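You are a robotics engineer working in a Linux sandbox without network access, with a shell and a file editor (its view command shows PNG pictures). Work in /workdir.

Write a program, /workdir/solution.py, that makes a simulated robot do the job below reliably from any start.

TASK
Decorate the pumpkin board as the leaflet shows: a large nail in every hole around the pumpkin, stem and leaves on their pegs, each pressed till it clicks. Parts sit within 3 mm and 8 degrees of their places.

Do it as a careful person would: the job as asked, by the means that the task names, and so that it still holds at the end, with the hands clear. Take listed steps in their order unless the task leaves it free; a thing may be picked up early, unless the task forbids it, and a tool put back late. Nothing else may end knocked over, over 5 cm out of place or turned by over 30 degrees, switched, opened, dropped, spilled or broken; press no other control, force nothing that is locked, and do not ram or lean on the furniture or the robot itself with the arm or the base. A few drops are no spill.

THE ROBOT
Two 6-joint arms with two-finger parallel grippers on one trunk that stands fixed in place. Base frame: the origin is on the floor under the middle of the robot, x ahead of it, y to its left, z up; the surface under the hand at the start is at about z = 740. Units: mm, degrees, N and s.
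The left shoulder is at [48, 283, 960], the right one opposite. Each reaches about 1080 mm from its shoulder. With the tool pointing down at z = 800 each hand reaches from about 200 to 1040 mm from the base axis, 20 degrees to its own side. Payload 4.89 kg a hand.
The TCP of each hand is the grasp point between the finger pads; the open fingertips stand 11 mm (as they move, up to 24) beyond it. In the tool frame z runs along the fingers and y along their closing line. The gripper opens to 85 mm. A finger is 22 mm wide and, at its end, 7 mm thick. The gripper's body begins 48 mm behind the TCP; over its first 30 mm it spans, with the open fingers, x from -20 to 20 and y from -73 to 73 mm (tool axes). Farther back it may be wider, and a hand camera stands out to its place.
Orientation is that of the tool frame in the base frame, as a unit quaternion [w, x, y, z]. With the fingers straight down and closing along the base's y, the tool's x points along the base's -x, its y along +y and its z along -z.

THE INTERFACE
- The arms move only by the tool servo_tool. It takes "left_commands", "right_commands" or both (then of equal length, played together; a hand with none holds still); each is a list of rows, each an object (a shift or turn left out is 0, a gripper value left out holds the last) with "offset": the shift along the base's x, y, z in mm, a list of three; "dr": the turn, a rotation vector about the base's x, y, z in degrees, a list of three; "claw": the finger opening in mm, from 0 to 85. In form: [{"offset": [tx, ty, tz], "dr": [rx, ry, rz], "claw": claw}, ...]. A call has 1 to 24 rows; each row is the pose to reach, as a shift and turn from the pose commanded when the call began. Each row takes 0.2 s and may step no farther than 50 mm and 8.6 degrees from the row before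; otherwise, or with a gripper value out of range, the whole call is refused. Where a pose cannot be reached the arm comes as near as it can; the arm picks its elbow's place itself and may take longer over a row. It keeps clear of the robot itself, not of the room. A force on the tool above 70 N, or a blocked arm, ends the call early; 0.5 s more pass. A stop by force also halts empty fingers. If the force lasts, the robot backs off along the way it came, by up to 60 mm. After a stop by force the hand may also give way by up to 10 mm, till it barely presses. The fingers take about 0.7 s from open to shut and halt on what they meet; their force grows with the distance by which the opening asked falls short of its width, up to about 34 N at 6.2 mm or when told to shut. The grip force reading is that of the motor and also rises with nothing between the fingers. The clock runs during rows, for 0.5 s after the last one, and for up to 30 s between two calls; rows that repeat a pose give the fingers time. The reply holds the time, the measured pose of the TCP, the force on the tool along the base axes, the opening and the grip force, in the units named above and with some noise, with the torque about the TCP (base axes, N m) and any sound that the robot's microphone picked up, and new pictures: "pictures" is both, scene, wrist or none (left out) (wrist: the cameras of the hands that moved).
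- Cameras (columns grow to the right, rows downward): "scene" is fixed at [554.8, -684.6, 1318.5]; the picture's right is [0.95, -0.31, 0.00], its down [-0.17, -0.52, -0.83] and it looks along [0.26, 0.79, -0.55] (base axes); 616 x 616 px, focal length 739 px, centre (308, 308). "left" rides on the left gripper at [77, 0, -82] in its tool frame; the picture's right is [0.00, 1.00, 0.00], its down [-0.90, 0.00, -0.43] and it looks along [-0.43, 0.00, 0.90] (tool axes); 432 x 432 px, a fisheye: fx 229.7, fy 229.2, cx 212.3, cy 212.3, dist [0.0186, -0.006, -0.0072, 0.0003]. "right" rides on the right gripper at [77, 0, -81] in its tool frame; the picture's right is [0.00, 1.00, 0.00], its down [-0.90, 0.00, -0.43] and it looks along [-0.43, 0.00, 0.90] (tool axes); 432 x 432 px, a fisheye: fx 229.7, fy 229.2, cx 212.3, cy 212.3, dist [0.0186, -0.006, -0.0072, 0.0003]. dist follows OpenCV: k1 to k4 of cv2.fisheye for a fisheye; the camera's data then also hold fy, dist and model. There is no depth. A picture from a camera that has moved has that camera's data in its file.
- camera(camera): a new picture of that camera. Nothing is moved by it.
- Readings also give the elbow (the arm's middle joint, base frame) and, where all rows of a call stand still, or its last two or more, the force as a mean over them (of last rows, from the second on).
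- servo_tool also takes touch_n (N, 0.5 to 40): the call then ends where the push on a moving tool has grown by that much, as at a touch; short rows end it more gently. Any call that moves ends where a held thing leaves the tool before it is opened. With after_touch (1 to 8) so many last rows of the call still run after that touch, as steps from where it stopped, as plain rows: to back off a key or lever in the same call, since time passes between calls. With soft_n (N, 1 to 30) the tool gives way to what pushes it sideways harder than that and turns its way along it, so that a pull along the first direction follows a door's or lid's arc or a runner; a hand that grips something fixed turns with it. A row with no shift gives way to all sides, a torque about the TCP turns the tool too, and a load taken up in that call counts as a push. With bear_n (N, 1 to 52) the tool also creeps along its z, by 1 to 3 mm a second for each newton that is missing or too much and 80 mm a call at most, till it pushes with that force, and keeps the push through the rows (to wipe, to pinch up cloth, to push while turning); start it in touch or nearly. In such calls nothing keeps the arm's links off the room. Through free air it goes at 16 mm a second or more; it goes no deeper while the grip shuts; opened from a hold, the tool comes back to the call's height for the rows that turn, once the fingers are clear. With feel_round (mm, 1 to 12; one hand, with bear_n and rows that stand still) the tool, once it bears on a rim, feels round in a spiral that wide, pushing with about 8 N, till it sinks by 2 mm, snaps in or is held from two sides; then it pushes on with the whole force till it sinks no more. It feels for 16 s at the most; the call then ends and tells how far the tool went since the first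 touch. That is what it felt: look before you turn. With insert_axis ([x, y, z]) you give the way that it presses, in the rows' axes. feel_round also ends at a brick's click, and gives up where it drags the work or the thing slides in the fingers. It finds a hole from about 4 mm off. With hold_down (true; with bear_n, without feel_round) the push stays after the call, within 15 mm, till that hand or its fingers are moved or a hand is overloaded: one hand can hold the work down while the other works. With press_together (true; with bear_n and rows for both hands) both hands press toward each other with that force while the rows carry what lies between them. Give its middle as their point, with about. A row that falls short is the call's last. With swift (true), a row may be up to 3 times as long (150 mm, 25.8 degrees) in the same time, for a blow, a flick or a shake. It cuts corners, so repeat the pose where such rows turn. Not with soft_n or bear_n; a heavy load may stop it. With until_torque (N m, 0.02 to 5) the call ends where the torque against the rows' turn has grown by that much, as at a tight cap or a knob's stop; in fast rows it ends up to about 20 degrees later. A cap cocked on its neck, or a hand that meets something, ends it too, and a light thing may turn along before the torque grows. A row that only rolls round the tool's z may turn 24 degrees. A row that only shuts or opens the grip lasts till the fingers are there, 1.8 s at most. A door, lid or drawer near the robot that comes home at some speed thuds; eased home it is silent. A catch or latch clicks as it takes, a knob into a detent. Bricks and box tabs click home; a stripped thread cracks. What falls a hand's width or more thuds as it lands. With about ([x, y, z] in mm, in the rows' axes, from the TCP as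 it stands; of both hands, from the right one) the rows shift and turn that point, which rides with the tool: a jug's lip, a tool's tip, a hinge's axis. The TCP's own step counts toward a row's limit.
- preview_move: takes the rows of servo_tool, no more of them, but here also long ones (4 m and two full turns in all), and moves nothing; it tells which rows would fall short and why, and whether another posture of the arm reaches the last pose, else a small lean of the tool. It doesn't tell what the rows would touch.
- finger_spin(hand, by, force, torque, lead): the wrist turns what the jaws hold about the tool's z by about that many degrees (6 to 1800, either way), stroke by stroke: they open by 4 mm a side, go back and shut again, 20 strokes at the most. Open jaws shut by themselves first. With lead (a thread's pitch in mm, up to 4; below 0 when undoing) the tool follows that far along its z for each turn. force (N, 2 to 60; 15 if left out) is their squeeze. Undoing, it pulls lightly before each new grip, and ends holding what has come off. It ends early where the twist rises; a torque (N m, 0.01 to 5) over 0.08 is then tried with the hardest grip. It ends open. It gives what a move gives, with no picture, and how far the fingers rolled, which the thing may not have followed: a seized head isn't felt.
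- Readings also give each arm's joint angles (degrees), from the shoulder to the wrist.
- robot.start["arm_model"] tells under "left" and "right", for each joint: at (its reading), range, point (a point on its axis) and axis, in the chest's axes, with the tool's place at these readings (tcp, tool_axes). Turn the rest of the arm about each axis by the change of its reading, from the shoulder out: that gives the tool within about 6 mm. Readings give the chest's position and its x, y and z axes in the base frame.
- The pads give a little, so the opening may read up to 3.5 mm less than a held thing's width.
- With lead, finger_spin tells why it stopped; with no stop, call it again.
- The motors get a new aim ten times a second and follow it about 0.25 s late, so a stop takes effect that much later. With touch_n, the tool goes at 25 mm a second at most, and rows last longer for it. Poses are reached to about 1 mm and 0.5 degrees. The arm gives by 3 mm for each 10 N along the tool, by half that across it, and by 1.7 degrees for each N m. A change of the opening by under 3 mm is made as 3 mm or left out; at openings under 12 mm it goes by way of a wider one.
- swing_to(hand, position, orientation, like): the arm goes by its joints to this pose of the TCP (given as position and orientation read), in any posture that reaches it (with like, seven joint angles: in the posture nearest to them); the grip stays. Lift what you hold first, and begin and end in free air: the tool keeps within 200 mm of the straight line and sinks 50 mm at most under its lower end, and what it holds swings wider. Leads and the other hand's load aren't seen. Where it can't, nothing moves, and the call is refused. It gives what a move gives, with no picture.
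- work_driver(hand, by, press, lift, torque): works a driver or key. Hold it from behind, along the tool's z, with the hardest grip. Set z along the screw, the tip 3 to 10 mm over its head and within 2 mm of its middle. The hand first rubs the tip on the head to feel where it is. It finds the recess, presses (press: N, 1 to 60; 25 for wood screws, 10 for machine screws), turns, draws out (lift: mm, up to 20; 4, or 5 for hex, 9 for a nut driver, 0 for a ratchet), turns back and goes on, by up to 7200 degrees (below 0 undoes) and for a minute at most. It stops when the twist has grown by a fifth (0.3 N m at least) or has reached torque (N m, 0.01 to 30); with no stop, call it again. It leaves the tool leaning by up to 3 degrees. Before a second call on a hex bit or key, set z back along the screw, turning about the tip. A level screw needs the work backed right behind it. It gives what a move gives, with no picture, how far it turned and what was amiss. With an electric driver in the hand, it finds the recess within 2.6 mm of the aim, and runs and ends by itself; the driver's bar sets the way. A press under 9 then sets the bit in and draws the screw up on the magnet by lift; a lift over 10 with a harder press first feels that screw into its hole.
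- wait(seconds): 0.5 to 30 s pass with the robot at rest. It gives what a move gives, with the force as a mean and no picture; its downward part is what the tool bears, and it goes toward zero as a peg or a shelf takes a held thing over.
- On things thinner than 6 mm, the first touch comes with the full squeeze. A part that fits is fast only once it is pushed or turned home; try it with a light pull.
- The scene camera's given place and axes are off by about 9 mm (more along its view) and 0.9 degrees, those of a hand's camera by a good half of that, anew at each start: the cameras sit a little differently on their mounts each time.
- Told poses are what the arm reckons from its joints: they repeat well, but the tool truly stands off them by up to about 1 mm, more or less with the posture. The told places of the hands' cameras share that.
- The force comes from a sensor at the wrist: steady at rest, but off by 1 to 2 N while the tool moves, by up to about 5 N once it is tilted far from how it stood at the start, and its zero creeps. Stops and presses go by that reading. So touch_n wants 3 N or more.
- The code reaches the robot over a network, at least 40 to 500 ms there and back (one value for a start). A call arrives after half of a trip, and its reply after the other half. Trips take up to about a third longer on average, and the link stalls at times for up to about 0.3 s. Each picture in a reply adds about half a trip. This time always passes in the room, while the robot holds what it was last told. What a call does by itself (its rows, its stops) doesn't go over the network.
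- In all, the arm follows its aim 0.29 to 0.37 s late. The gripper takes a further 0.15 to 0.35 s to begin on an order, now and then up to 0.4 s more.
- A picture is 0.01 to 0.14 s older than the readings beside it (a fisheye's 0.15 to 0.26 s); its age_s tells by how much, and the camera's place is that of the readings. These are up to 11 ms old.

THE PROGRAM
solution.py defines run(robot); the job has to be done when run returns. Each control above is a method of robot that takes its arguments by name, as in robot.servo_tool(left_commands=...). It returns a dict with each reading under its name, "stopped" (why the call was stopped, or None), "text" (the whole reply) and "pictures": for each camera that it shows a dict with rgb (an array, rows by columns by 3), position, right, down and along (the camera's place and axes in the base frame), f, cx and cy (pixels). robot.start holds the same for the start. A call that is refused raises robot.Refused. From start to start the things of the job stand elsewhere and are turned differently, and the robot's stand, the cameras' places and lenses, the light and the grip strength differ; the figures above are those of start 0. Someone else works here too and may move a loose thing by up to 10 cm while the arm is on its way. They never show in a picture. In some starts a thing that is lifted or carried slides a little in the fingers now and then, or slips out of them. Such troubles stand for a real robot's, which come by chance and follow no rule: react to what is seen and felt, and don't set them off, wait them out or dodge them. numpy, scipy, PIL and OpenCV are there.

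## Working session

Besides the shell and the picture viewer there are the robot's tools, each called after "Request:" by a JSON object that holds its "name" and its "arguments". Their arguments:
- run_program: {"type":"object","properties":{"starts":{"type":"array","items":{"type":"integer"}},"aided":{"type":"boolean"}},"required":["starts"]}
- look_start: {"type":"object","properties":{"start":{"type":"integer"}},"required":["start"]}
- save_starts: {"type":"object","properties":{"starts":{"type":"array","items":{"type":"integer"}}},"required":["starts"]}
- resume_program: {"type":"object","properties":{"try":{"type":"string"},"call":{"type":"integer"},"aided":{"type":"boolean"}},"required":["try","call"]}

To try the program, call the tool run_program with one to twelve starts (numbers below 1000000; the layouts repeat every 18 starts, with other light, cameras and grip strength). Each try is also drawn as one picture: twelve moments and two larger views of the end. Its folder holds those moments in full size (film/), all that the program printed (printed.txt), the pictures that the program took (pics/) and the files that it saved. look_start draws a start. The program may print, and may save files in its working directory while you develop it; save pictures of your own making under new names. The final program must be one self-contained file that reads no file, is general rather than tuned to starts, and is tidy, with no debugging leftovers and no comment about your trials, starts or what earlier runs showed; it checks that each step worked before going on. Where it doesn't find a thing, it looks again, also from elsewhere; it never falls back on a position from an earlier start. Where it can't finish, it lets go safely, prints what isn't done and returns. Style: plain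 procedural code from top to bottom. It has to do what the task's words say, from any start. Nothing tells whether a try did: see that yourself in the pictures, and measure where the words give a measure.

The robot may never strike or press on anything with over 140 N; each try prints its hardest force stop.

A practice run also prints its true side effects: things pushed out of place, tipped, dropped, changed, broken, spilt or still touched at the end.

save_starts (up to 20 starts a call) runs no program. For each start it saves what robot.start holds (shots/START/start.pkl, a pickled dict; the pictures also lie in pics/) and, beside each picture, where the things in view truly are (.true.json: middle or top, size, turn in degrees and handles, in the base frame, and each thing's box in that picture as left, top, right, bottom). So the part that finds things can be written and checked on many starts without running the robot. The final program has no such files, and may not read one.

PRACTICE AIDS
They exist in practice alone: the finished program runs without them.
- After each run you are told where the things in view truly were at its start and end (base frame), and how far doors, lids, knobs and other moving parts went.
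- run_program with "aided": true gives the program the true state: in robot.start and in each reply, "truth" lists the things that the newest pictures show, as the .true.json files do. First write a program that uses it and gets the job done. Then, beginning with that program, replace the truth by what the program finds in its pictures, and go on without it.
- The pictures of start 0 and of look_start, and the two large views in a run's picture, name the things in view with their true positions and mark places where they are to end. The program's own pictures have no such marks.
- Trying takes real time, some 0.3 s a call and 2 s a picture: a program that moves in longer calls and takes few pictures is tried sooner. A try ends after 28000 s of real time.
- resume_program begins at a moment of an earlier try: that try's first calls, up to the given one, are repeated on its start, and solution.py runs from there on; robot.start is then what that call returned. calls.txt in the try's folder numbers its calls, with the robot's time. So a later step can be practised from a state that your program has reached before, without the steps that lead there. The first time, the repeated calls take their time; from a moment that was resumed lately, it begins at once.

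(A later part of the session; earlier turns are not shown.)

```bash
cd /workdir && cat src/50_things.py
```

```text
# ---------------------------------------------------------------- finding the parts and the nails

def part_outline(name):
    """The part's outline, anticlockwise, about its hole and in the axes that it has on the board."""
    if name == 'stem':
        return STEM_CORNERS - PEGS[name]
    base, tip = LEAF_ENDS[name] - PEGS[name]
    spine = np.linspace(base, tip, len(LEAF_HALF_WIDTHS))
    across = LEAF_HALF_WIDTHS[:, None] * along(heading_of(tip - base) + 90)
    return np.r_[spine - across, (spine + across)[-2:0:-1]]


def part_likeness(name, hue):
    red, yellow = hue[..., 0], hue[..., 1]
    if name == 'yellow leaf':
        return np.clip((yellow - 0.55) / 0.2, 0, 1) * (red > 0.08) * (red < 0.5)
    if name == 'green leaf':
        return np.clip((yellow - 0.12) / 0.15, 0, 1) * (red < 0.03)
    return np.clip((red + yellow - 0.1) / 0.12, 0, 1) * (red > 0.4 * yellow) * (red < 0.6)


def find_part(name, pics, points):
    """The part as a dict of its pose, the height that it lies on and whether it leans on something; or None."""
    flat = supports()
    support = lookup(flat, points)
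    hue, _ = hue_mosaic(pics, points, support + PART_THICK)
    blocks = np.zeros(CELLS, np.float32)
    for pose in S['blocks']:
        paint(blocks, placed(pose, BLOCK), 1, 4)
    likeness = part_likeness(name, hue) * ((lookup(blocks, points) == 0) | (name != 'stem'))
    allowed = lookup(S['foreign'], points) == 0
    outline = part_outline(name)
    for _ in range(3):
        pose, score = match_outline(likeness, allowed, points, outline, np.arange(0, 360, 8.0))
        if score < 0.45:
            return None
        foot = float(lookup(flat, placed(pose, outline.mean(0))))
        near = sorted(pics, key=lambda pic: -view_weight(pic, at_height(pose, S['table'][pic['hand']])))[:3]
        fits = [(*fit_outline(near, outline, start, foot + lift, PART_THICK, 3), lift)
                for start in part_starts(name, pose) for lift in (0, 5)]
        fitted, agreement, lift = max(fits, key=lambda fit: fit[1])
        if agreement > 0.45 or agreement > 0.3 and score > 0.7:
            return dict(name=name, pose=fitted, foot=foot, stance='lying', leaning=lift > 0 or agreement < 0.7, score=1.0, lead=1.0)
        allowed &= np.linalg.norm(points - placed(pose, outline.mean(0)), axis=-1) > 20
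    return None


def part_starts(name, pose):
    """The pose itself and, since a leaf looks much the same both ways round, its reverse."""
    middle = part_outline(name).mean(0)
    reverse = np.r_[placed(pose, 2 * middle), pose[2] + 180]
    return [pose] if name == 'stem' else [pose, reverse]


def surface_kinds():
    """Labels each cell by the even ground that a lying nail would show against; 0 where there is none."""
    kinds = (grown(S['others'], 2) < 12).astype(np.uint8)
    kinds[:, :int(S['front'] - CORNER[0]) + 25] = 0
    board = S['board']
    for pose, outline, kind in [(board, BOARD_HALF * SQUARE, 2)] + [(pose, BLOCK, 4) for pose in S['blocks']]:
        paint(kinds, placed(pose, outline), 0, 2 if kind == 2 else 1)
        paint(kinds, placed(pose, outline - 3 * np.sign(outline)), kind)
    for y in PLANK_LINES:
        paint(kinds, placed(board, SQUARE * [BOARD_HALF, 1] + [0, y]), 0)
    paint(kinds, placed(board, PUMPKIN + 1.2 * PUMPKIN_NORMALS), 0)
    paint(kinds, placed(board, PUMPKIN - 2.2 * PUMPKIN_NORMALS), 3)
    for hole in HOLES:
        paint(kinds, placed(board, hole + 3.8 * along(np.arange(0, 360, 30))), 0)
    for name, peg in PEGS.items():
        paint(kinds, placed(board, peg + part_outline(name)), 0, 5)
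    for part in S['loose']:
        if part['name'] in PEGS and part['score'] > SURE:
            paint(kinds, placed(part['pose'], part_outline(part['name'])), 0, 2)
    return kinds


def relief(pics, points, step, kinds, flat):
    """Fine light and dark marks at the points (x, y, height over the table), and where they are seen."""
    total, weight = np.zeros(points.shape[:2], np.float32), np.zeros(points.shape[:2], np.float32)
    for pic in pics:
        table = S['table'][pic['hand']]
        near = np.maximum(*(np.abs(points[..., k] - pic['place'][k]) for k in (0, 1))) < 1.1 * (pic['place'][2] - table)
        if not near.any():
            continue
        window = ndimage.find_objects(near.astype(np.uint8))[0]
        spots = points[window] + table * UP
        sight = (pic['place'] - spots) / (pic['place'][2] - spots[..., 2:])
        rise = points[window][..., 2:]
        kind = lookup(kinds, spots)
        ground = lookup(flat, spots)
        usable = visible(pic, spots) & (lookup(kinds, spots - sight * (rise - ground[..., None])) == kind)
        usable &= lookup(flat, spots + sight * np.maximum(BOARD_THICK + 1.5 - rise, 0)) <= ground
        warmth = hue_at(pic, spots).sum(-1)
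        usable &= (warmth < 0.3) | (kind == 4)
        light = np.log(np.maximum(sample(pic, spots, pic['grey'], cv2.INTER_CUBIC), 0) + 25)
        level = np.where(kind == 4, -warmth, light + 1.5 * warmth * (kind == 1))
        marks = np.zeros_like(level)
        for value in np.unique(kind[kind > 0]):
            mask = (usable & (kind == value)).astype(np.float32)
            around, share = (cv2.GaussianBlur(a, (0, 0), 6 / step) for a in (level * mask, mask))
            marks += mask * (level - around / (share + 1e-6))
        w = view_weight(pic, spots) * usable * (kind > 0)
        total[window] += w * marks
        weight[window] += w
    return total / np.maximum(weight, 0.03), (weight > 0.015).astype(np.float32)


def shifted(image, step, s, t=0.0):
    """The image as it is s mm along its rows and t mm down its columns from each pixel."""
    shift = np.array([[1, 0, -s / step], [0, 1, -t / step]], np.float32)
    return cv2.warpAffine(image, shift, image.shape[::-1])


def ridges(marks, step, length):
    """How much brighter than both its sides a streak of this length along the rows is."""
    line = cv2.GaussianBlur(marks, (0, 0), sigmaX=0.3 * length / step, sigmaY=0.5 / step)
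    return line - np.maximum(shifted(line, step, 0, 3.2), shifted(line, step, 0, -3.2))


def shank_strength(marks, step):
    """How well a streak of a nail's length, and no longer, lies along the rows about each pixel."""
    ridge = ridges(marks, step, 9)
    pieces = np.array([shifted(ridge, step, s) for s in (-11, -4, 4, 11)])
    beyond = np.maximum(shifted(ridge, step, -28), 0) + np.maximum(shifted(ridge, step, 28), 0)
    return 0.5 * (pieces.min(0) + pieces.mean(0)) - 0.35 * beyond


PATCH = grid(np.zeros(2), 40, 0.5)[60:-60]


def nail_looks():
    """A lying nail's shank, head, cast shadow and halo over PATCH, for light from all round."""
    def drawn(outline, blur):
        image = np.zeros(PATCH.shape[:2], np.float32)
        corners = (outline - [HEAD_BACK, 0] - PATCH[0, 0]) * 8 - 0.5
        large = cv2.fillPoly(cv2.resize(image, None, fx=4, fy=4), [np.round(corners + 2).astype(np.int32)], 1)
        return cv2.GaussianBlur(cv2.resize(large, image.shape[::-1], interpolation=cv2.INTER_AREA), (0, 0), 2 * blur)

    shank = np.array([(0, -1.3), (NAIL_LENGTH - 3, -1.3), (NAIL_LENGTH, 0), (NAIL_LENGTH - 3, 1.3), (0, 1.3)])
    heights = HEAD_RADIUS - shank[:, :1] * np.tan(np.radians(NAIL_SLOPE))
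    rim = HEAD_RADIUS * along(np.arange(0, 360, 20.0))
    body, head = drawn(shank, 0.6), drawn(SQUARE * [0.8, 5.2], 0.6)
    aside = 1 - np.clip(body + head, 0, 1)
    halo = -(drawn(shank * [1, 2], 2.5) * np.linspace(1.3, 0, PATCH.shape[1]) + drawn(rim, 2.5)) * aside
    looks = []
    for light in [length * along(bearing) for length in (0.5, 1.0) for bearing in range(0, 360, 30)]:
        disc = (HEAD_RADIUS + rim[:, :1]) * light + rim * [0, 1] + np.sign(rim[:, :1] * light[0]) * [0.7, 0]
        cast = np.maximum(drawn(shank * [1, 1.3] + heights * light, 1.0), drawn(disc, 1.0))
        looks.append([body, head, -cast * aside, halo])
    return np.array(looks, np.float32)


NAIL_LOOKS = nail_looks()
SHANK_HEIGHTS = np.clip(3.4 - PATCH[..., 0] * np.tan(np.radians(NAIL_SLOPE)), 1.2, HEAD_RADIUS)


def nail_patch(pics, pose, foot, ground, height):
    """The marks about a nail's pose and on its level, and where they are seen."""
    points = placed(pose, PATCH)
    marks, seen = relief(pics, at_height(points, foot + height), 0.5, *ground)
    level = lookup(ground[1], points) == foot
    return marks * level, seen * level


def straighten(marks, pose):
    """Moves the pose onto the streak that the patch shows."""
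    s, t = np.arange(-15, 15.1, 3.0), np.arange(-3, 3.1, 0.5)
    ridge = np.maximum(ridges(marks, 0.5, 5), 0)[np.ix_(20 + (2 * t).astype(int), 80 + (2 * s).astype(int))]
    share = np.maximum(ridge - 0.5 * ridge.max(0), 0) + 1e-9
    slope, offset = np.polyfit(s, t @ share / share.sum(0), 1, w=np.sqrt(ridge.max(0) + 1e-3))
    return np.r_[placed(pose, [0, offset]), pose[2] + np.degrees(np.arctan(slope))]


def head_strength(marks, seen):
    """For each column of the patch, how clearly a head's rim lies across the middle row."""
    line = cv2.GaussianBlur(marks, (0, 0), 1.1)
    bar = seen * (line - np.maximum(shifted(line, 0.5, 2.8), shifted(line, 0.5, -2.8)))
    arms = np.array([bar[rows].sum(0) / (seen[rows].sum(0) + 1) for rows in (np.s_[11:16], np.s_[25:30])])
    return np.clip(0.5 * (arms.min(0) + arms.mean(0)), 0, 0.1)


def slide_to_head(marks, seen, heads, pose):
    """Moves the pose along the streak to where a nail, rather than endless stripes, best explains the patch."""
    shifts, shares = np.arange(-16, 17, 2), []
    for shift in shifts:
        window = np.s_[:, 16 + shift:PATCH.shape[1] - 24 + shift]
        w, looks = seen[window], NAIL_LOOKS[..., 16:-24]
        data, model = (w * (a - (w * a).sum(-1, keepdims=True) / (w.sum(-1, keepdims=True) + 1e-6))
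                       for a in (np.clip(marks[window], -0.3, 0.3), looks))
        data, model = data.ravel(), model.reshape(len(looks), 4, -1)
        overlap = model @ data
        amounts = np.linalg.solve(model @ model.transpose(0, 2, 1) + np.diag([0.5, 4, 2, 20]), overlap[..., None])[..., 0]
        explained = (amounts * overlap).sum(1) * (amounts[:, 2] + amounts[:, 3] > 0)
        shares.append(explained.max() / (data @ data + 0.012 ** 2 * len(data)) + 3 * heads[39 + shift:46 + shift].max())
    k = int(np.clip(np.argmax(shares), 1, len(shifts) - 2))
    a, b, c = shares[k - 1:k + 2]
    shift = shifts[k] / 2 + np.clip(0.5 * (a - c) / min(a - 2 * b + c, -1e-9), -1, 1)
    return np.r_[placed(pose, [shift, 0]), pose[2]], max(shares)


def fit_lying_nail(pics, pose, foot, ground):
    """Refines a nail's pose, finds which end is the head, and tells how sure it is of the nail and of that end."""
    def patch_at(at, height):
        return nail_patch(pics, at, foot, ground, height)

    pose = straighten(patch_at(pose, 3.4)[0], pose)
    heads, reverse = head_strength(*patch_at(pose, 8.0)), pose + [0, 0, 180]
    fits = [slide_to_head(*patch_at(start, SHANK_HEIGHTS), ends, start) for start, ends in ((pose, heads), (reverse, heads[::-1]))]
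    pose = max(fits, key=lambda fit: fit[1])[0]
    pose = straighten(patch_at(pose, SHANK_HEIGHTS)[0], pose)
    marks, seen = patch_at(pose, SHANK_HEIGHTS)
    pose, share = slide_to_head(marks, seen, head_strength(*patch_at(pose, 8.0)), pose)
    strength = shank_strength(marks, 0.5)[19:22, 76:85].max()
    flanked = min(seen[14:18, 46:90].mean(), seen[23:27, 46:90].mean())
    lead = abs(fits[0][1] - fits[1][1])
    plainness = min(strength / 0.08, 1) * min(0.5 + 2 * lead, 1) if foot else min(0.4 + strength / 0.08, 1)
    score = share * plainness * min(0.3 + 1.5 * flanked, 1)
    return dict(name='nail', pose=pose, foot=foot, stance='lying', score=score, lead=lead)


def turned_views(images, points, headings):
    """For each heading, the pose of a frame that has it along its rows, and the images in that frame."""
    step, size = points[0, 1, 0] - points[0, 0, 0], int(np.hypot(*points.shape[:2]))
    middle = (points[0, 0] + points[-1, -1]) / 2
    for heading in headings:
        frame = np.r_[placed(np.r_[middle, heading], np.full(2, -step * size / 2)), heading]
        back = np.c_[along(heading), along(heading + 90), (frame[:2] - points[0, 0]) / step]
        yield frame, [cv2.warpAffine(image, back, (size, size), flags=cv2.INTER_LINEAR | cv2.WARP_INVERSE_MAP) for image in images]


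def nails_by_streaks(pics, points, ground):
    """Nails that show as light streaks on even ground."""
    marks = relief(pics, at_height(points, lookup(ground[1], points) + 3.4), 1.0, *ground)[0]
    peaks = []
    for frame, (turned,) in turned_views([marks], points, np.arange(0, 180, 6.0)):
        score = shank_strength(turned, 1.0)
        for row, column in np.argwhere((score == cv2.dilate(score, np.ones((7, 21)))) & (score > 0.012)):
            peaks.append((score[row, column], np.r_[placed(frame, [column, row]), frame[2]]))
    nails, tried = [], []
    for _, pose in sorted(peaks, key=lambda peak: -peak[0]):
        if len(tried) < 100 and not any(same_streak(pose, other) for other in tried):
            tried.append(pose)
            near = sorted(pics, key=lambda pic: -view_weight(pic, at_height(pose, S['table'][pic['hand']])))
            nails.append(fit_lying_nail(near[:8], pose, float(lookup(ground[1], pose)), ground))
    return nails


def edge_field(pics, points, height, kinds):
    """The edges over the board's plain parts, as cosine and sine of twice their normal's heading, and where they are seen."""
    total, weight = 0, 0
    for pic in pics:
        spots = at_height(points, board_top(pic['hand']) + height)
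        behind = spots + (spots - pic['place']) * height / (pic['place'][2] - spots[..., 2:])
        level = np.log(np.maximum(sample(pic, spots, pic['grey'], cv2.INTER_CUBIC), 0) + 25)
        down, right = np.gradient(cv2.GaussianBlur(level, (0, 0), 0.7), 0.5)
        w = view_weight(pic, spots) * np.isin(lookup(kinds, behind), (2, 3))
        total += w * (right + 1j * down) ** 2 / (right ** 2 + down ** 2 + 0.04 ** 2)
        weight += w
    field = total / np.maximum(weight, 0.03)
    return np.dstack([field.real, field.imag, np.minimum(weight / 0.03, 1)]).astype(np.float32)


def nails_by_edges(pics, points, kinds):
    """Nails on the board's white, where they are no lighter than the ground and only their edges show."""
    def mean_over(field, normal, length, width):
        box = cv2.blur(field, (2 * length + 1, 2 * width + 1))
        return box[..., :2] @ along(2 * normal).astype(np.float32) / np.maximum(box[..., 2], 0.6)

    rims = np.concatenate([placed(S['board'], peg + part_outline(name)) for name, peg in PEGS.items()])
    white = points[lookup(kinds, points) == 2]
    if len(white) < 400:
        return []
    points = np.stack(np.meshgrid(*(np.arange(low - 5, high + 5, 0.5) for low, high in zip(white.min(0), white.max(0)))), -1)
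    fields = [edge_field(pics, points, height, kinds) for height in (3.4, 7.0)]
    nails = []
    for frame, (low, high) in turned_views(fields, points, np.arange(0, 180, 4.0)):
        sides, bars = mean_over(low, frame[2] + 90, 15, 1), mean_over(high, frame[2], 3, 2)
        pieces = np.array([shifted(sides, 0.5, s, t) for s in (-9, 9) for t in (-1.4, 1.4)])
        beyond = np.maximum(sum(shifted(sides, 0.5, s, t) for s in (-30, 30) for t in (-1.4, 1.4)), 0)
        shank = 0.5 * (pieces.min(0) + pieces.mean(0)) - 0.15 * beyond
        heads = np.array([shifted(bars, 0.5, s, -3.7) + shifted(bars, 0.5, s, 3.7) for s in (-HEAD_BACK, HEAD_BACK)]) / 2
        score = shank + 0.6 * np.clip(heads.max(0), -0.2, shank) - 0.08
        for row, column in np.argwhere((score == cv2.dilate(score, np.ones((15, 41)))) & (score > 0.15)):
            ends = heads[:, row, column]
            pose = np.r_[placed(frame, [column / 2, row / 2]), frame[2] + 180 * ends.argmax()]
            if (lookup(kinds, placed(pose, np.linspace((-19, 0), (19, 0), 20))) == 2).mean() > 0.2:
                in_shade = np.linalg.norm(rims - pose[:2], axis=1).min() < 18
                nails.append(dict(name='nail', pose=pose, foot=BOARD_THICK, stance='lying', lead=np.ptp(ends),
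                                  score=score[row, column] - 0.2 * in_shade))
    return nails


def upright_strength(pics, spot, foot):
    """How clearly most near views show a thin upright streak over the spot."""
    strengths = []
    for pic in sorted(pics, key=lambda pic: np.linalg.norm(pic['place'] - at_height(spot, S['table'][pic['hand']])))[:8]:
        sight = spot - pic['place'][:2]
        across = spot + np.arange(-5, 5.1, 0.5)[:, None] * along(heading_of(sight) + 90)
        plane = np.array([at_height(across, S['table'][pic['hand']] + foot + height) for height in range(16, 36)])
        if np.linalg.norm(sight) > 25 and visible(pic, plane).all():
            level = np.log(sample(pic, plane, pic['grey']) + 25).reshape(4, 5, -1).mean(1)
            sides = np.array([level[:, 7:14] - level[:, :7], level[:, 7:14] - level[:, 14:]])
            strengths.append(np.median(np.maximum(sides.min(0), -sides.max(0)), 0).max())
    return np.percentile(strengths, 35) if len(strengths) > 1 else 0.0


def nails_on_their_heads(pics, points, ground):
    """Nails that have fallen and stand tip up: a disc on the ground, with a streak over it."""
    down, right = np.gradient(relief(pics, at_height(points, lookup(ground[1], points) + 1), 1.0, *ground)[0])
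    rims = np.sort([shifted(c * right + s * down, 1.0, 5.3 * c, 5.3 * s) for c, s in along(np.arange(0, 360, 22.5)).tolist()], 0)
    discs = np.maximum(rims[2:8].mean(0), -rims[-8:-2].mean(0)) / 0.08
    nails = []
    for row, column in np.argwhere((discs == cv2.dilate(discs, np.ones((9, 9)))) & (discs > 0.35)):
        spot = points[row, column]
        foot = float(lookup(ground[1], spot))
        score = min(discs[row, column], upright_strength(pics, spot, foot) / 0.14, 0.9)
        nails.append(dict(name='nail', pose=np.r_[spot, 0], foot=foot, stance='upended', score=score, lead=1.0))
    return nails


def distinct(nails):
    """Of those that are one and the same nail, the surest."""
    kept = []
    for nail in sorted(nails, key=lambda nail: -nail['score']):
        if not any(same_nail(nail['pose'], other['pose']) for other in kept):
            kept.append(nail)
    return kept


def find_loose_nails(pics, points, least=0.25):
    """The loose nails as dicts of pose (middle, heading from head to tip), foot, stance and score, the surest first."""
    ground = surface_kinds(), supports(1)
    nails = (nails_by_streaks(pics, points, ground) + nails_by_edges(pics, points, ground[0])
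             + nails_on_their_heads(pics, points, ground))
    return distinct(nail for nail in nails if nail['score'] > least)


def same_streak(a, b):
    gap = placed(np.r_[0, 0, -b[2]], a[:2] - b[:2])
    return abs(gap[0]) < 26 and abs(gap[1]) < 4 or np.linalg.norm(gap) < 8


def same_nail(a, b):
    """Whether two poses lie on one streak, share their head, or overlap at their upper ends."""
    upper = np.linspace((-HEAD_BACK, 0), (5, 0), 13)
    gaps = np.linalg.norm(placed(a, upper)[:, None] - placed(b, upper), axis=-1)
    return same_streak(a, b) or gaps[0, 0] < 7 or gaps.min() < 3


def find_standing_nails(pics):
    """Nails that stand in a block, home or partly drawn: their heads hide the wood in every view."""
    nails = []
    r = np.linalg.norm(grid(np.zeros(2), 9, 0.5), axis=-1)
    disc, ring = ((mask / mask.sum()).astype(np.float32) for mask in (r < HEAD_RADIUS - 0.5, (r > 6.5) & (r < 9)))
    for pose, drawn in product(S['blocks'], (0, 4, 8)):
        points = placed(pose, grid(np.zeros(2), 76, 0.5)[76:-76])
        total, weight = np.zeros(points.shape[:2]), np.zeros(points.shape[:2])
        for pic in pics:
            top = board_top(pic['hand'])
            spots = at_height(points, top + NAIL_STANDS + drawn)
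            behind = pic['place'] + (spots - pic['place']) * (pic['place'][2] - top) / (pic['place'][2] - spots[..., 2:])
            inside = np.abs(placed(np.r_[0, 0, -pose[2]], behind[..., :2] - pose[:2])) < BLOCK[2] - 2
            w = view_weight(pic, spots) * inside.all(-1)
            total += w * np.clip(hue_at(pic, spots).sum(-1) / 0.18 - 0.7, 0, 1)
            weight += w
        wood = np.where(weight > 0.01, total / (weight + 1e-9), 1).astype(np.float32)
        score = cv2.filter2D(wood, -1, ring) - cv2.filter2D(wood, -1, disc) - 0.003 * drawn
        for row, column in np.argwhere((score == ndimage.maximum_filter(score, 25)) & (score > 0.55)):
            nails.append(dict(name='nail', pose=np.r_[points[row, column], 0], foot=BOARD_THICK + drawn, stance='standing',
                              score=score[row, column], lead=0.0))
    return distinct(nails)
```

```bash
cd /workdir && cat src/60_plan.py src/65_grips.py
```

```text
# ---------------------------------------------------------------- reach, room and ways
# A hand's pose is (x, y, z, yaw, tilt), with the TCP's place.

ARM_BASE = np.array([60.0, 420.0, 960.0])
UPPER_ARM, FOREARM, ARM_OFFSET, WRIST_LINK, WRIST_TO_TCP = 425.0, 392.2, 134.0, 100.0, 241.8
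BALL = np.array([(0, 0, -1)] + [(*(r * along(a)), z) for r, z in ((0.7, -0.7), (1, 0)) for a in range(0, 360, 45)])
NO_LOAD = np.zeros((0, 3))
CRUISE = 52.0


def parked(hand):
    """Where a hand waits while the other one works."""
    return np.array([420, 370 * SIDE[hand], 1000, 0, 0], float)


def pose_for(point, spot, yaw, tilt):
    """The pose that brings a point of the tool's frame to a spot."""
    return np.r_[spot - attitude(yaw, tilt) @ point, yaw, tilt]


def moved(pose, shift):
    return pose + np.r_[shift, 0, 0]


def raised(pose, height):
    return moved(pose, height * UP)


def carried(poses, points):
    """Points of the tool's frame in the base frame."""
    return poses[..., None, :3] + points @ np.swapaxes(attitude(poses[..., 3], poses[..., 4]), -1, -2)


def posture(hand, poses):
    """The arm's stretch, heading and wrist roll at each pose, and points along its wrist and forearm."""
    base = ARM_BASE * [1, SIDE[hand], 1]
    axes = attitude(poses[:, 3], poses[:, 4])
    x, z = axes[..., 0], axes[..., 2]
    wrist = poses[:, :3] - WRIST_TO_TCP * z - base
    lean = np.degrees(np.arcsin(np.minimum(ARM_OFFSET / np.hypot(*wrist.T[:2]), 1)))
    heading = heading_of(wrist.T) + SIDE[hand] * lean
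    ahead, aside = at_height(along(heading), 0), at_height(along(heading + 90), 0)
    link = np.cross(z, aside)
    link /= np.linalg.norm(link, axis=1, keepdims=True)
    knuckle = wrist - WRIST_LINK * link
    out, up = (knuckle * ahead).sum(1), knuckle[:, 2]
    span = np.hypot(out, up)
    roll = np.degrees(np.arctan2((x * np.cross(link, z)).sum(1), -(x * link).sum(1)))
    rise = np.arctan2(up, out) + np.arccos(np.minimum((UPPER_ARM ** 2 + span ** 2 - FOREARM ** 2) / (2 * UPPER_ARM * span), 1))
    elbow = UPPER_ARM * (np.cos(rise)[:, None] * ahead + np.sin(rise)[:, None] * UP)
    end = knuckle + SIDE[hand] * ARM_OFFSET * aside
    bones = ((wrist + 90 * z, wrist - 20 * z, 4), (wrist, knuckle - 20 * link, 4), (knuckle, end, 5), (end, elbow, 9))
    return span, heading, roll, base + np.concatenate([np.linspace(a, b, n, axis=1) for a, b, n in bones], 1)


def strain(hand, poses, slack=0.0):
    """How near each pose is to the arm's limits: 0 well inside, infinite out of reach."""
    span, _, roll, _ = posture(hand, poses)
    cost = (np.maximum(span - 740, 0) / 45) ** 2 + np.maximum(np.abs(roll) - 155, 0) / 15
    return np.where((span < 809 + slack) & (span > 220 - slack) & (np.abs(roll) < 171 + slack), cost, np.inf)


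def skin(box, spacing):
    """Points all over a box's faces."""
    lines = [np.linspace(a, b, int(np.ceil(abs(b - a) / spacing)) + 1) for a, b in np.reshape(box, (3, 2))]
    points = np.stack(np.meshgrid(*lines, indexing='ij'), -1)
    outer = np.ones(points.shape[:3], bool)
    outer[1:-1, 1:-1, 1:-1] = False
    return points[outer]


@lru_cache(None)
def hand_points(opening):
    """Points on the finger ends, and on the rest of the hand with its camera."""
    boxes = finger_boxes(opening)
    ends = [skin(box, 4) for box in boxes[0::4] + boxes[1::4]]
    boxes = boxes[2::4] + boxes[3::4] + [(-20, 20, -40, 40, -70, -48), (55, 99, -22, 22, -104, -60),
                                         (40, 77, -15, 15, -140, -100), (-62, -40, -20, 20, -125, -78)]
    barrel = [(*(radius * along(a)), z) for z, radius in ((-64, 38), (-80, 40), (-100, 43), (-120, 45), (-140, 45))
              for a in range(0, 360, 15)]
    return np.concatenate(ends), np.concatenate([skin(box, 10) for box in boxes] + [barrel])


def shapes_of(thing):
    """A loose thing as outlines, each with its height over the table."""
    if thing['name'] != 'nail':
        return [(placed(thing['pose'], part_outline(thing['name'])), thing['foot'] + PART_THICK)]
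    if thing['stance'] != 'lying':
        top = NAIL_STANDS if thing['stance'] == 'standing' else NAIL_LENGTH + 1
        return [(placed(thing['pose'], HEAD_RADIUS * SQUARE), thing['foot'] + top)]
    boxes = ((0, NAIL_LENGTH / 2, 1, 4.0), (-6, 13, 1, 5.4), (-12, 7, 1, 7.0), (-HEAD_BACK, 1, HEAD_RADIUS, 2 * HEAD_RADIUS))
    return [(placed(thing['pose'], SQUARE * [length, width] + [x, 0]), thing['foot'] + top) for x, length, width, top in boxes]


def obstacles(hand, without=None, foot=0.0):
    """Height maps of all that is in a hand's way, widened for its finger ends, its body and its arm."""
    things = [thing for thing in S['loose'] if thing is not without and thing['score'] > SURE + 0.04 * len(thing['failed'])]
    shapes = [shape for thing in things for shape in shapes_of(thing)]
    for name, peg in PEGS.items():
        outline, height = (part_outline(name), PART_THICK) if name in S['set'] else (PEG_HALF * SQUARE, PEG_TALL)
        shapes.append((placed(S['board'], peg + outline), BOARD_THICK + height))
    shapes += [(placed(S['board'], hole + HEAD_RADIUS * SQUARE), BOARD_THICK + NAIL_STANDS + 2)
               for k, hole in enumerate(HOLES) if k in S['set']]
    shapes.append((parked(OTHER[hand])[:2] + 120 * along(np.arange(0, 360, 30)), WALL))
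    heights = supports()
    for outline, height in sorted(shapes, key=lambda shape: shape[1]):
        paint(heights, outline, float(height))
    heights = np.maximum(heights, S['others'])
    heights[heights > foot + 0.5] += 1.5
    body = grown(heights, 5)
    return dict(tight=grown(heights, 1), roomy=grown(heights, 3), body=body, arm=cv2.dilate(body, np.ones((25, 25))))


def is_clear(hand, poses, opening, room, gap=0.0, load=NO_LOAD, fit='roomy'):
    """At which of the poses the arm, the hand and its load stay the gap above everything."""
    ends, body = hand_points(round(opening))
    clear = np.ones(len(poses), bool)
    for points, layer, margin in ((np.r_[ends, load], fit, 0), (body, 'body', 2), (None, 'arm', 8)):
        if clear.any():
            if points is None:
                spots = (posture(hand, poses[clear])[3][:, :, None] + 45 * BALL).reshape(clear.sum(), -1, 3)
            else:
                spots = carried(poses[clear], points)
            clear[clear] = (spots[..., 2] - S['table'][hand] - lookup(room[layer], spots) >= gap + margin).all(1)
    return clear


def unwound(hand, pose):
    """The same pose, with its yaw counted within the wrist's range."""
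    heading = posture(hand, pose[None])[1][0]
    return np.r_[pose[:3], heading + wrap(pose[3] - heading), pose[4]]


def between(start, goal, pivot=0.0, step=40.0):
    """Rows from one pose to another; seen from above, a point pivot mm behind the TCP goes straight."""
    def back(poses):
        return pivot * attitude(poses[..., 3], poses[..., 4])[..., :2, 2]

    swing = np.hypot(*(goal - start)[3:])
    length = np.linalg.norm((goal - start)[:3] - np.r_[back(goal) - back(start), 0]) + pivot * np.radians(swing)
    shares = np.linspace(0, 1, int(max(length / step, swing / 7.2)) + 2)[1:, None]
    poses = start + shares * (goal - start)
    poses[:, :2] += back(poses) - back(start) - shares * (back(goal) - back(start))
    return poses


def route(hand, start, goal, opening, room, load=NO_LOAD):
    """Rows of a clear way between two poses in free air, or None."""
    start, goal = unwound(hand, start), unwound(hand, goal)
    middle = (start + goal) / 2
    hub = np.r_[640, 0.5 * middle[1] + 60 * SIDE[hand], max(middle[2], S['table'][hand] + 150), middle[3], 0]
    ends = np.r_[hand_points(round(opening))[0], load]
    cruise = [raised(pose, max(S['table'][hand] + CRUISE - carried(pose, ends)[:, 2].min(), 0)) for pose in (start, goal)]
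    ways = [cruise, []] if np.linalg.norm((goal - start)[:2]) > 130 else [[]]
    for height in (20, 45, 80):
        level = max(start[2], goal[2]) + height - 20
        ways += [[raised(middle, height)], [raised(start, height), raised(goal, height)],
                 [raised(start, level - start[2]), raised(goal, level - goal[2])]]
    ways += [[hub], [raised(start, 25), hub, raised(goal, 25)], [raised(start, 70), raised(hub, 60), raised(goal, 70)]]
    for way in ways:
        corners = [start, *way, goal]
        for pivot in (0.0, WRIST_TO_TCP):
            fine = np.concatenate([between(a, b, pivot, 12.0) for a, b in zip(corners, corners[1:])])
            roll = posture(hand, fine)[2]
            if (np.isfinite(strain(hand, fine, 2.5)).all() and (np.abs(np.diff(roll)) < 90).all()
                    and is_clear(hand, fine, opening, room, 5.0, load).all()):
                legs = [between(a, b, pivot) for a, b in zip(corners, corners[1:])]
                return np.concatenate([np.r_[leg, leg[-1:]] for leg in legs])
    return None


# ---------------------------------------------------------------- choosing grips and places

CAMERA = np.array([77.0, 0.0, -82.0])
HELD_HEAD = np.array([-7.3, 0.0, 20.6])
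PICK_TILT = 50.0
SET_TILT = PICK_TILT - 90 + NAIL_SLOPE
NAIL_AXIS = attitude(0, SET_TILT).T @ -UP
HELD_TIP = HELD_HEAD + NAIL_LENGTH * NAIL_AXIS
# Spot, yaw and width of the grip across each part's sides.
PART_GRIPS = {'stem': ((0, 8), 90, 24.8), 'yellow leaf': ((-7, 1.2), -10.5, 34.0), 'green leaf': ((7, 1.6), 13.2, 34.0)}
TILTS = (0, 10, -10, 20, -20, 30, -30, 40, 50)


def pad_point(width, tilt, height):
    """The middle of the pads at this height over their lowest corner."""
    s, c = np.sin(np.radians(abs(tilt))), np.cos(np.radians(tilt))
    inward = min(11, height / (2 * s + 1e-9))
    return np.array([np.sign(tilt) * (inward - 11), 0, fingertip(width) - (height - inward * s) / c])


def grips_for(thing):
    """The ways to take a thing: each brings a point of the tool to a spot of the thing.

    For an upright nail, laid tells how spot, yaw and tilt change when it is laid down.
    """
    def grip(kind, point, spot, yaw, tilt, width, opening, cost, **laid):
        return dict(kind=kind, point=point, spot=spot, yaw=yaw, tilt=tilt, width=width, opening=opening, cost=cost, **laid)

    head = (-HEAD_BACK, 0, HEAD_RADIUS)
    if thing['name'] != 'nail':
        middle, heading, width = PART_GRIPS[thing['name']]
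        ways = [('sides', middle, heading, width, 0)]
        for skew in range(-75, 91, 15):
            x, y = placed(np.r_[0, 0, -heading - skew], part_outline(thing['name'])).T
            spot = placed(np.r_[0, 0, heading + skew], (x.mean(), (y.min() + y.max()) / 2))
            ways.append(('askew', spot, heading + skew, np.ptp(y), 2.5 + abs(np.sin(np.radians(2 * skew))) + abs(skew) / 90))
        return [grip(kind, pad_point(width, tilt, 4.5), (*spot, 6), yaw + flip, tilt, width, span + spare,
                     price + abs(tilt - 10) / 20 + (spare < 10))
                for kind, spot, yaw, span, price in ways for flip in (0, 180) for tilt in TILTS for spare in (7, 13)]
    if thing['stance'] == 'standing':
        return [grip('head', HELD_HEAD, (0, 0, NAIL_STANDS - 1), yaw, SET_TILT, 10.4, 20, 0,
                     laid=dict(spot=head, yaw=180, tilt=PICK_TILT)) for yaw in range(0, 360, 15)]
    if thing['stance'] == 'upended':
        return [grip('stalk', (0, 0, fingertip(3) - 5) - height * UP @ attitude(0, tilt), (0, 0, 0), yaw, tilt, 2.5, 14,
                     height / 20 + abs(tilt + 15) / 20, laid=dict(spot=head, yaw=0, tilt=tilt + 50))
                for yaw in range(0, 360, 15) for tilt in (-30, -15, 0) for height in (24, 35)]
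    grips = [grip('head', HELD_HEAD, head, 180, PICK_TILT, 10.4, opening, cost) for opening, cost in ((20, 0), (16, 1))]
    for flip, tilt in [(flip, tilt) for flip in (0, 180) for tilt in TILTS]:
        price = abs(tilt - 5) / 20
        grips += [grip('shank', pad_point(3, tilt, 3.0 - 0.1 * x), (x, 0, 3.5 - 0.1 * x), flip + skew, tilt, 2.5,
                       opening + 0.45 * abs(skew), price + abs(skew) / 15 + abs(x + 3) / 8 + (12 - opening) / 4)
                  for x in (-3, 4, 11, 18) for skew in (0, 15, -15, 30, -30) for opening in (12, 8)]
        grips += [grip('faces', np.array([x, 0, fingertip(1) + 1.9]), head, 90 + flip + skew, tilt,
                       1.0, 12, 1.5 + price + abs(skew) / 12 + (x / 9) ** 2)
                  for x in (0, 5, -5, 8, -8, 11, -11) for skew in (0, 10, -10, 20, -20)]
    return grips


def grip_pose(hand, thing, grip):
    spot = np.r_[placed(thing['pose'], grip['spot'][:2]), S['table'][hand] + thing['foot'] + grip['spot'][2]]
    return pose_for(grip['point'], spot, thing['pose'][2] + grip['yaw'], grip['tilt'])


def load_of(hand, thing, grip):
    """Points on the underside of the held thing, in the tool's frame."""
    if grip['kind'] == 'head':
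        return np.linspace(HELD_HEAD, HELD_TIP, 10)
    outline = np.linspace((-20, 0), (20, 0), 10) if thing['name'] == 'nail' else edge_points(part_outline(thing['name']), 4)[0]
    pose = grip_pose(hand, thing, grip)
    return (at_height(placed(thing['pose'], outline), S['table'][hand] + thing['foot']) - pose[:3]) @ attitude(*pose[3:])


def hover(hand, pose, opening, room, load=NO_LOAD, least=30):
    """The lowest pose over this one from which the hand can move off sideways, or None."""
    poses = np.array([raised(pose, least + more) for more in (0, 12, 28, 60)])
    good = np.isfinite(strain(hand, poses)) & is_clear(hand, poses, opening, room, 6.0, load)
    return poses[good.argmax()] if good.any() else None


def can_grip(hand, thing, grip, room, fit):
    pose = grip_pose(hand, thing, grip)
    return (np.isfinite(strain(hand, pose[None])[0])
            and all(is_clear(hand, pose[None], opening, room, fit=fit)[0] for opening in (grip['opening'], grip['width']))
            and hover(hand, pose, grip['opening'], room, load_of(hand, thing, grip)) is not None)


def on_board(name):
    """The part as it is to lie."""
    return dict(name=name, pose=np.r_[placed(S['board'], PEGS[name]), S['board'][2]], foot=BOARD_THICK)


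def nail_pose(hand, spot, height, yaw, tip=HELD_TIP, tilt=SET_TILT):
    """The pose that holds the nail upright, its tip at this height over a spot of the board."""
    return pose_for(tip, np.r_[spot, board_top(hand) + height], yaw, tilt)


def setting_yaws(hand, hole, room):
    """The yaws at which the hand can set a nail into the hole and see it do so, the best first."""
    spot, middle = placed(S['board'], HOLES[hole]), placed(S['board'], PUMPKIN_MIDDLE)
    others = placed(S['board'], HOLES[[k for k in range(len(HOLES)) if k in S['set']]]) - spot
    options = []
    for yaw in range(-180, 180, 10):
        poses = np.array([nail_pose(hand, spot, -14, yaw), nail_pose(hand, spot, 25, yaw),
                          nail_pose(hand, middle - 20 * along(yaw), -3, yaw)])
        seen = placed(np.r_[0, 0, -yaw], others)
        hidden = ((np.abs(seen[:, 1]) < 12) & (np.abs(seen[:, 0] + 20) < 50)).any()
        cost = strain(hand, poses).max() + abs(posture(hand, poses)[2][0]) / 40 + 3 * hidden
        if cost < 20 and is_clear(hand, poses, 20, room, 1.0).all():
            options.append((cost, yaw))
    return [yaw for _, yaw in sorted(options)]


def leads_home(hand, thing, grip, goal, room):
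    """Whether the hand can set the thing into its place without another grip."""
    if thing['name'] != 'nail':
        return can_grip(hand, on_board(goal), grip, room, 'tight')
    if ('yaws', goal) not in room:
        room['yaws', goal] = setting_yaws(hand, goal, room)
    return grip['kind'] == 'head' and len(room['yaws', goal]) > 0


def grip_key(hand, grip):
    return hand, grip['kind'], grip['yaw'], grip['tilt']


def best_grip(thing, goal, rooms, direct):
    """The cheapest way to take a thing, as (cost, hand, grip, direct), or None."""
    grips = [grip for grip in grips_for(thing) if not direct or grip['kind'] in ('head', 'sides')]
    options = []
    for hand in rooms:
        poses = np.array([grip_pose(hand, thing, grip) for grip in grips])
        costs = strain(hand, raised(poses, 30))
        if direct and thing['name'] != 'nail':
            costs += strain(hand, np.array([raised(grip_pose(hand, on_board(goal), grip), 30) for grip in grips]))
        for cost, grip in zip(costs, grips):
            cost += grip['cost'] + (hand != S['active']) + 3 * thing['failed'].count(grip_key(hand, grip))
            cost += 1.5 * sum(key[1] == grip['kind'] for key in thing['failed'])
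            options += [(cost + more, hand, grip, fit) for more, fit in ((0, 'roomy'), (2.5, 'tight')) if cost < np.inf]
    for cost, hand, grip, fit in sorted(options, key=lambda option: option[0]):
        if can_grip(hand, thing, grip, rooms[hand], fit) and (not direct or leads_home(hand, thing, grip, goal, rooms[hand])):
            return cost + 7 * (not direct), hand, grip, direct
    return None


def plan_pick(thing, goal):
    """The cheaper of taking the thing straight to its place and of laying it down handier first."""
    rooms = {hand: obstacles(hand, thing, thing['foot']) for hand in HANDS}
    plan = None if thing.get('leaning') or thing['stance'] == 'upended' else best_grip(thing, goal, rooms, True)
    if plan and plan[0] < 7:
        return plan
    plans = [plan for plan in (plan, best_grip(thing, goal, rooms, False)) if plan]
    return min(plans, key=lambda plan: plan[0]) if plans else None


def plan_rest(hand, thing, grip, goal):
    """Where to lay the held thing so that it is easy to take again: the thing as it would lie, or None."""
    rooms = {other: obstacles(other) for other in HANDS}
    spots = cells(20).reshape(-1, 2)
    free = ndimage.distance_transform_edt(rooms[hand]['tight'][::4, ::4] == 0) * 4
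    free = np.minimum(lookup(enlarge(free, 4), spots), spots[:, 0] - S['front'] - 25)
    costs = np.linalg.norm(spots - (590, 150 * SIDE[hand]), axis=1) + 5 * np.maximum(90 - free, 0)
    options = []
    for tried, k in enumerate(np.argsort(np.where(free > 45, costs, np.inf))[:min(60, (free > 45).sum())]):
        for heading in range(0, 360, 20):
            lying = dict(thing, pose=np.r_[spots[k], heading], foot=0.0, stance='lying', leaning=False, failed=[])
            if can_grip(hand, lying, grip, rooms[hand], 'roomy'):
                plans = [best_grip(dict(lying, pose=lying['pose'] + [0, 0, roll]), goal, rooms, True) for roll in (-15, 15)]
                if all(plans) and abs(wrap(heading)) > 25:
                    options.append((sum(plan[0] for plan in plans) + strain(hand, grip_pose(hand, lying, grip)[None])[0], lying))
        if options and min(cost for cost, _ in options) < 4 + tried:
            break
    return min(options, key=lambda option: option[0])[1] if options else None


def viewpoints(hand, spot, attitudes, room, opening, lowest=125):
    """Clear poses that bring the hand's camera close over a spot of the table, the best first."""
    shifts = [np.zeros(2)] + [r * along(a) for r in (30, 60, 100) for a in range(0, 360, 45)]
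    places = np.array([(*shift, height) for shift in shifts for height in lowest + np.array([0, 15, 35, 60, 95, 145])])
    poses, costs = [], []
    for yaw, tilt, price in attitudes:
        axes = attitude(yaw, tilt)
        sight = -places @ axes
        aimed = (np.abs(np.degrees(np.arctan2(-sight[:, 0], sight[:, 2])) - 15) < 40) & (np.abs(sight[:, 1]) < 0.6 * sight[:, 2])
        tcp = np.r_[spot, S['table'][hand]] + places - axes @ CAMERA
        poses.append(np.c_[tcp, np.tile((yaw, tilt), (len(places), 1))][aimed])
        costs.append((price + places[:, 2] + 1.2 * np.linalg.norm(places[:, :2], axis=1))[aimed])
    poses, costs = np.concatenate(poses), np.concatenate(costs)
    costs = costs + 5 * strain(hand, poses)
    for k in np.argsort(costs)[:np.isfinite(costs).sum()]:
        if is_clear(hand, poses[k][None], opening, room, 10.0)[0]:
            yield poses[k]
```

```bash
cd /workdir && cat src/70_arm.py src/75_survey.py
```

```text
# ---------------------------------------------------------------- moving the hands

def call(name, **arguments):
    reply = getattr(S['robot'], name)(**arguments)
    if 'left_position' in reply:
        S['reading'] = reply
    S['clicked'] |= 'snap' in reply['text']
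    return reply


def measured(hand):
    w, x, y, z = S['reading'][hand + '_orientation']
    return np.array(S['reading'][hand + '_position'], float), Rotation.from_quat([x, y, z, w]).as_matrix()


def opening_of(hand):
    return S['reading'][hand + '_opening']


def mask_decorations(pic):
    """Masks the nails that stand in the board and the parts that are fast on it."""
    top = board_top(pic['hand'])
    solids = [(HOLES[hole] + radius * along(np.arange(0, 360, 30)), heights) for hole in set(S['set']) - set(PEGS)
              for radius, heights in ((3, (0, NAIL_STANDS)), (7.5, (NAIL_STANDS - 2, NAIL_STANDS + 1)))]
    solids += [(PEGS[name] + part_outline(name) + 3.5 * normals_of(part_outline(name)), (0, PART_THICK + 1))
               for name in set(S['done']) & set(PEGS)]
    for outline, heights in solids:
        corners = np.concatenate([at_height(placed(S['board'], outline), top + height) for height in heights])
        cv2.fillConvexPoly(pic['clear'], hull_of(pic, corners), 0)


def look(hand):
    raw = call('camera', camera=hand)['pictures'][hand]
    pic = prepare(raw, hand, *measured(hand), opening_of(hand))
    mask_decorations(pic)
    return pic


def take_bearings(hand):
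    """Goes on from where the hand is found to be."""
    position, axes = S['told'][hand] = measured(hand)
    yaw = heading_of(axes[:2, 1]) - 90
    tilt = np.degrees(np.arctan2(axes[2, 0], -axes[2, 2]))
    S['pose'][hand] = unwound(hand, np.r_[position, yaw, tilt])


def trim(hand):
    """In free air: takes up what the arm's own aim has drifted from the pose that it was told."""
    (position, axes), (told, told_axes) = measured(hand), S['told'][hand]
    S['told'][hand] = (position + told) / 2, told_axes
    if np.degrees(Rotation.from_matrix(axes @ told_axes.T).magnitude()) > 0.9:
        take_bearings(hand)


def lose(hand):
    """Notes where to look for the held thing: where it came from, and first where the hand is."""
    S['search'] = [S['held']['thing']['pose'][:2], measured(hand)[0][:2]]
    S['held'] = None


def follow(hand, poses, opening=None, touch=None):
    """Plays the poses, one to a row. Returns whether a touch ended the move; any other stop is trouble."""
    for first in range(0, len(poses), 24):
        position, axes = S['told'][hand]
        rows = [dict(offset=(pose[:3] - position).tolist(),
                     dr=Rotation.from_matrix(attitude(*pose[3:]) @ axes.T).as_rotvec(degrees=True).tolist(),
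                     **({} if opening is None else {'claw': float(opening)})) for pose in poses[first:first + 24]]
        reply = call('servo_tool', **{hand + '_commands': rows}, **({} if touch is None else {'touch_n': touch}))
        last = np.array(poses[first:first + 24][-1])
        touched = 'as much as was asked' in reply['text']
        if 'left the tool' in reply['text'] and S['held']:
            lose(hand)
        if not touched and (reply['stopped'] or 'stopped in row' in reply['text'] or 'out of reach' in reply['text']):
            take_bearings(hand)
            raise RuntimeError(f'the {hand} hand was stopped on its way')
        if touched:
            last[2] = measured(hand)[0][2]
        S['pose'][hand], S['told'][hand] = last, (last[:3], attitude(*last[3:]))
        if touched:
            return True
    return False


def glide(hand, goal, opening=None):
    """Goes straight to a pose in free air, and comes to rest there."""
    trim(hand)
    rows = between(unwound(hand, S['pose'][hand]), unwound(hand, goal))
    follow(hand, np.r_[rows, rows[-1:]], opening)


def travel(hand, goal, opening, room):
    """Goes to a pose by a clear way; a hand with a load keeps its grip. Returns whether there was a way."""
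    trim(hand)
    load, opening = (S['held']['load'], opening_of(hand)) if S['held'] else (NO_LOAD, opening)
    lifts = np.array([0, 10, 22, 38, 70])
    starts = np.array([raised(S['pose'][hand], lift) for lift in lifts])
    free = np.isfinite(strain(hand, starts, 2.5))
    for width in np.linspace(opening_of(hand), opening, 2 + int(abs(opening - opening_of(hand)) / 10)):
        free &= is_clear(hand, starts, width, room, 5.0, load)
    rows = route(hand, starts[free.argmax()], goal, opening, room, load) if free.any() else None
    if rows is None:
        return False
    if not free[0]:
        rise(hand, lifts[free.argmax()])
    if abs(opening - opening_of(hand)) > 1.5:
        set_fingers(hand, opening)
    follow(hand, rows)
    return True


def lower(hand, depth, touch=3.5, step=0.6):
    """Lowers the hand by up to this depth; returns whether it met something."""
    return follow(hand, between(S['pose'][hand], raised(S['pose'][hand], -depth), step=step), touch=touch)


def rise(hand, height, step=10.0):
    rows = between(S['pose'][hand], raised(S['pose'][hand], height), step=step)
    follow(hand, np.r_[rows, rows[-1:]])


def set_fingers(hand, opening):
    if call('servo_tool', **{hand + '_commands': [{'claw': float(opening)}]})['stopped']:
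        take_bearings(hand)
    return opening_of(hand)


def park(hand):
    if np.linalg.norm((S['pose'][hand] - parked(hand))[:3]) < 10:
        return
    if not travel(hand, parked(hand), 50, obstacles(hand)):
        high = within_reach(hand, raised(S['pose'][hand], max(S['table'][hand] + 130 - S['pose'][hand][2], 0)))
        for pose in (high, np.r_[640, 150 * SIDE[hand], 950, high[3], 0], parked(hand)):
            glide(hand, pose)


def activate(hand):
    """Makes way for one hand by parking the other."""
    park(OTHER[hand])
    S['active'] = hand


# ---------------------------------------------------------------- looking over the table

HIGH_VIEWS = {'right': ((650, -50, 270, 0), (650, -280, 270, 0), (650, -480, 270, 0), (560, -520, 420, 0),
                        (700, -680, 420, 0), (760, -480, 420, 0), (720, -300, 420, 0), (850, -50, 270, 0),
                        (850, -280, 270, 0), (850, -480, 270, 0), (900, -560, 270, -90), (900, -330, 270, -140)),
              'left': ((650, 350, 270, 0), (650, 130, 270, 0), (850, 130, 270, 0), (850, 350, 270, 0), (900, 300, 270, -140))}
RING_VIEWS = ((10, 0, 190, 0, 0), (20, 0, 105, 0, 0), (-40, 0, 120, 70, -25), (-20, 60, 120, 120, 10),
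              (0, -40, 120, -70, -20), (-30, -20, 120, -110, 15))


def within_reach(hand, pose):
    """The pose, drawn back toward the robot as far as the arm needs."""
    poses = np.array([moved(pose, (-back, 0, 0)) for back in range(0, 300, 5)])
    return poses[np.argmax(strain(hand, poses) < 2)]


def look_from(hand, poses):
    """Pictures from those of the poses that can be got to, if need be higher up."""
    activate(hand)
    room, pics = obstacles(hand), []
    for pose in poses:
        for lift in (0, 40, 90):
            goal = within_reach(hand, raised(np.array(pose, float), lift))
            if is_clear(hand, goal[None], 85, room, 10.0)[0] and travel(hand, goal, 85, room):
                pics.append(look(hand))
                break
    return pics


def look_over(hand, spots, lowest, attitudes=None, opening=85):
    """Pictures from close over the spots, with the hand in one of the attitudes or turned as it suits."""
    activate(hand)
    room, pics = obstacles(hand), []
    for spot in spots:
        handy = [(S['pose'][hand][3] + yaw, tilt, abs(yaw) / 10 + abs(tilt) / 3)
                 for yaw in range(-160, 161, 40) for tilt in (0, 25, -25)]
        poses = islice(viewpoints(hand, spot, attitudes or handy, room, opening, lowest), 5)
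        if any(travel(hand, pose, opening, room) for pose in poses):
            pics.append(look(hand))
    return pics


def look_from_high():
    pics = []
    for hand in HANDS:
        activate(hand)
        park(hand)
        for x, y, height, yaw in HIGH_VIEWS[hand]:
            glide(hand, within_reach(hand, np.array([x, y, S['table'][hand] + height, yaw, 0.0])), 85)
            pics.append(look(hand))
        glide(hand, parked(hand))
        learn_table_hue(hand, [pic for pic in pics if pic['hand'] == hand])
    return pics


def calibrate(hand):
    """Views the board's rings from all sides, to learn how the hand's camera truly sits."""
    pics = []
    for spread in (1.0, 0.5):
        pics += look_from(hand, [(S['board'][0] + dx, S['board'][1] + SIDE[hand] * dy, S['table'][hand] + height,
                                  SIDE[hand] * yaw * spread, tilt) for dx, dy, height, yaw, tilt in RING_VIEWS])
        pose = adjust_mount(hand, pics, S['board'])
        if pose is not None:
            S['board'] = pose
            S['calibrated'].append(hand)
            return pics
    raise RuntimeError(f'the {hand} camera did not make out the holes')


def follow_board(pic, fit=track_board):
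    """Takes the board's pose from a close picture; returns whether the picture showed it."""
    pose = fit(pic, S['board'], [k for k in range(len(HOLES)) if k not in S['set']])
    if pose is not None:
        S['board'] = pose
    return pose is not None


def find_board(hand):
    """Looks at the board from above and finds its pose anew."""
    for dx, dy, height in ((-20, 0, 170), (-40, 40, 240), (-30, -40, 200), (0, 0, 140)):
        middle = placed(S['board'], PUMPKIN_MIDDLE)
        for pic in look_from(hand, [(middle[0] + dx, middle[1] + dy, S['table'][hand] + height, 0, 10)]):
            if follow_board(pic):
                return
            rough, score = search_board([pic], middle, 130, np.arange(0, 360, 6.0))
            if score > 0.6:
                S['board'] = rough
    raise RuntimeError('the board is not to be seen')


def remember(found):
    """Adds a thing to the known loose ones, or freshens its record; returns whether it is new and sure."""
    known = [thing for thing in S['loose'] if thing['name'] == found['name']
             and (found['name'] != 'nail' or same_nail(found['pose'], thing['pose']))]
    if not known:
        known = [dict(score=0.0, failed=[])]
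        S['loose'] += known
    thing = max(known, key=lambda thing: thing['score'])
    news = found['score'] > SURE >= thing['score']
    if found['score'] >= thing['score']:
        thing.update(found)
    return news


def forget(thing):
    """The thing is no longer there; its record stays for the grips that have failed at its place."""
    thing.update(score=0.0, examined=True)


def add_things(pics, part_points, nail_points):
    """Remembers what the pictures show; returns whether any of it is new and sure."""
    news = False
    for name in PEGS:
        part = name not in S['set'] and find_part(name, pics, part_points)
        if part:
            paint(S['others'], placed(part['pose'], part_outline(name)), 0, 14)
            news |= remember(part)
    for nail in find_loose_nails(pics, nail_points):
        news |= remember(nail)
    return news


def search_around(hand, spot):
    """Looks about a spot for what was moved or dropped; returns whether anything new was found."""
    pics = look_over(hand, [spot] + [spot + 75 * along(bearing) for bearing in (45, 135, 225, 315)], 160)
    return bool(pics) and add_things(pics, grid(spot, 190, 2.0), grid(spot, 160, 1.0))


def survey():
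    """Maps the table and finds the board and every loose thing; each survey looks from other places."""
    again = len(S['calibrated']) == len(HANDS)
    S['surveys'].append(len(S['set']))
    shift = again * 60 * along(len(S['surveys']) * 125)
    pics = look_from_high()
    if not S['set']:
        S['board'], score = search_board(pics, np.array([760, 50]), 330, np.arange(0, 360, 6.0), 4.0)
        if score < 0.6:
            raise RuntimeError('the board is not to be seen')
    map_table(pics)
    for pose in S['blocks']:  # A nail may stand anywhere in a block.
        paint(S['others'], placed(pose, BLOCK), BOARD_THICK + NAIL_STANDS)
    for hand in HANDS:
        if hand in S['calibrated']:
            find_board(hand)
        else:
            pics += calibrate(hand)
        lanes = S['left'] + shift[1] - np.array((900, 765, 630) if hand == 'right' else (210, 350, 490))
        z = S['table'][hand] + 145
        poses = [(x + shift[0], y, z, 0, 0) for x, ys in ((600, lanes), (760, lanes[::-1]), (900, lanes)) for y in ys]
        pics += look_from(hand, poses + [(900, y - 50, z + 15, -140, 0) for y in lanes[::-1]])
        for pose, outline in again * slabs():
            points, normals = edge_points(outline, 80)
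            spots = placed(pose, points + 25 * normals)
            pics += look_over(hand, spots[SIDE[hand] * (spots[:, 1] - S['board'][1]) >= 0], 125)
    map_table(pics)
    S['loose'] = []
    add_things(pics, cells(2), cells(1)[360:1400, 100:900])
    S['loose'] += [dict(nail, failed=[]) for nail in find_standing_nails(pics)]
    note('SURVEY', [(t['name'][:2], t['pose'].round().tolist(), round(float(t['score']), 2)) for t in S['loose']])
```

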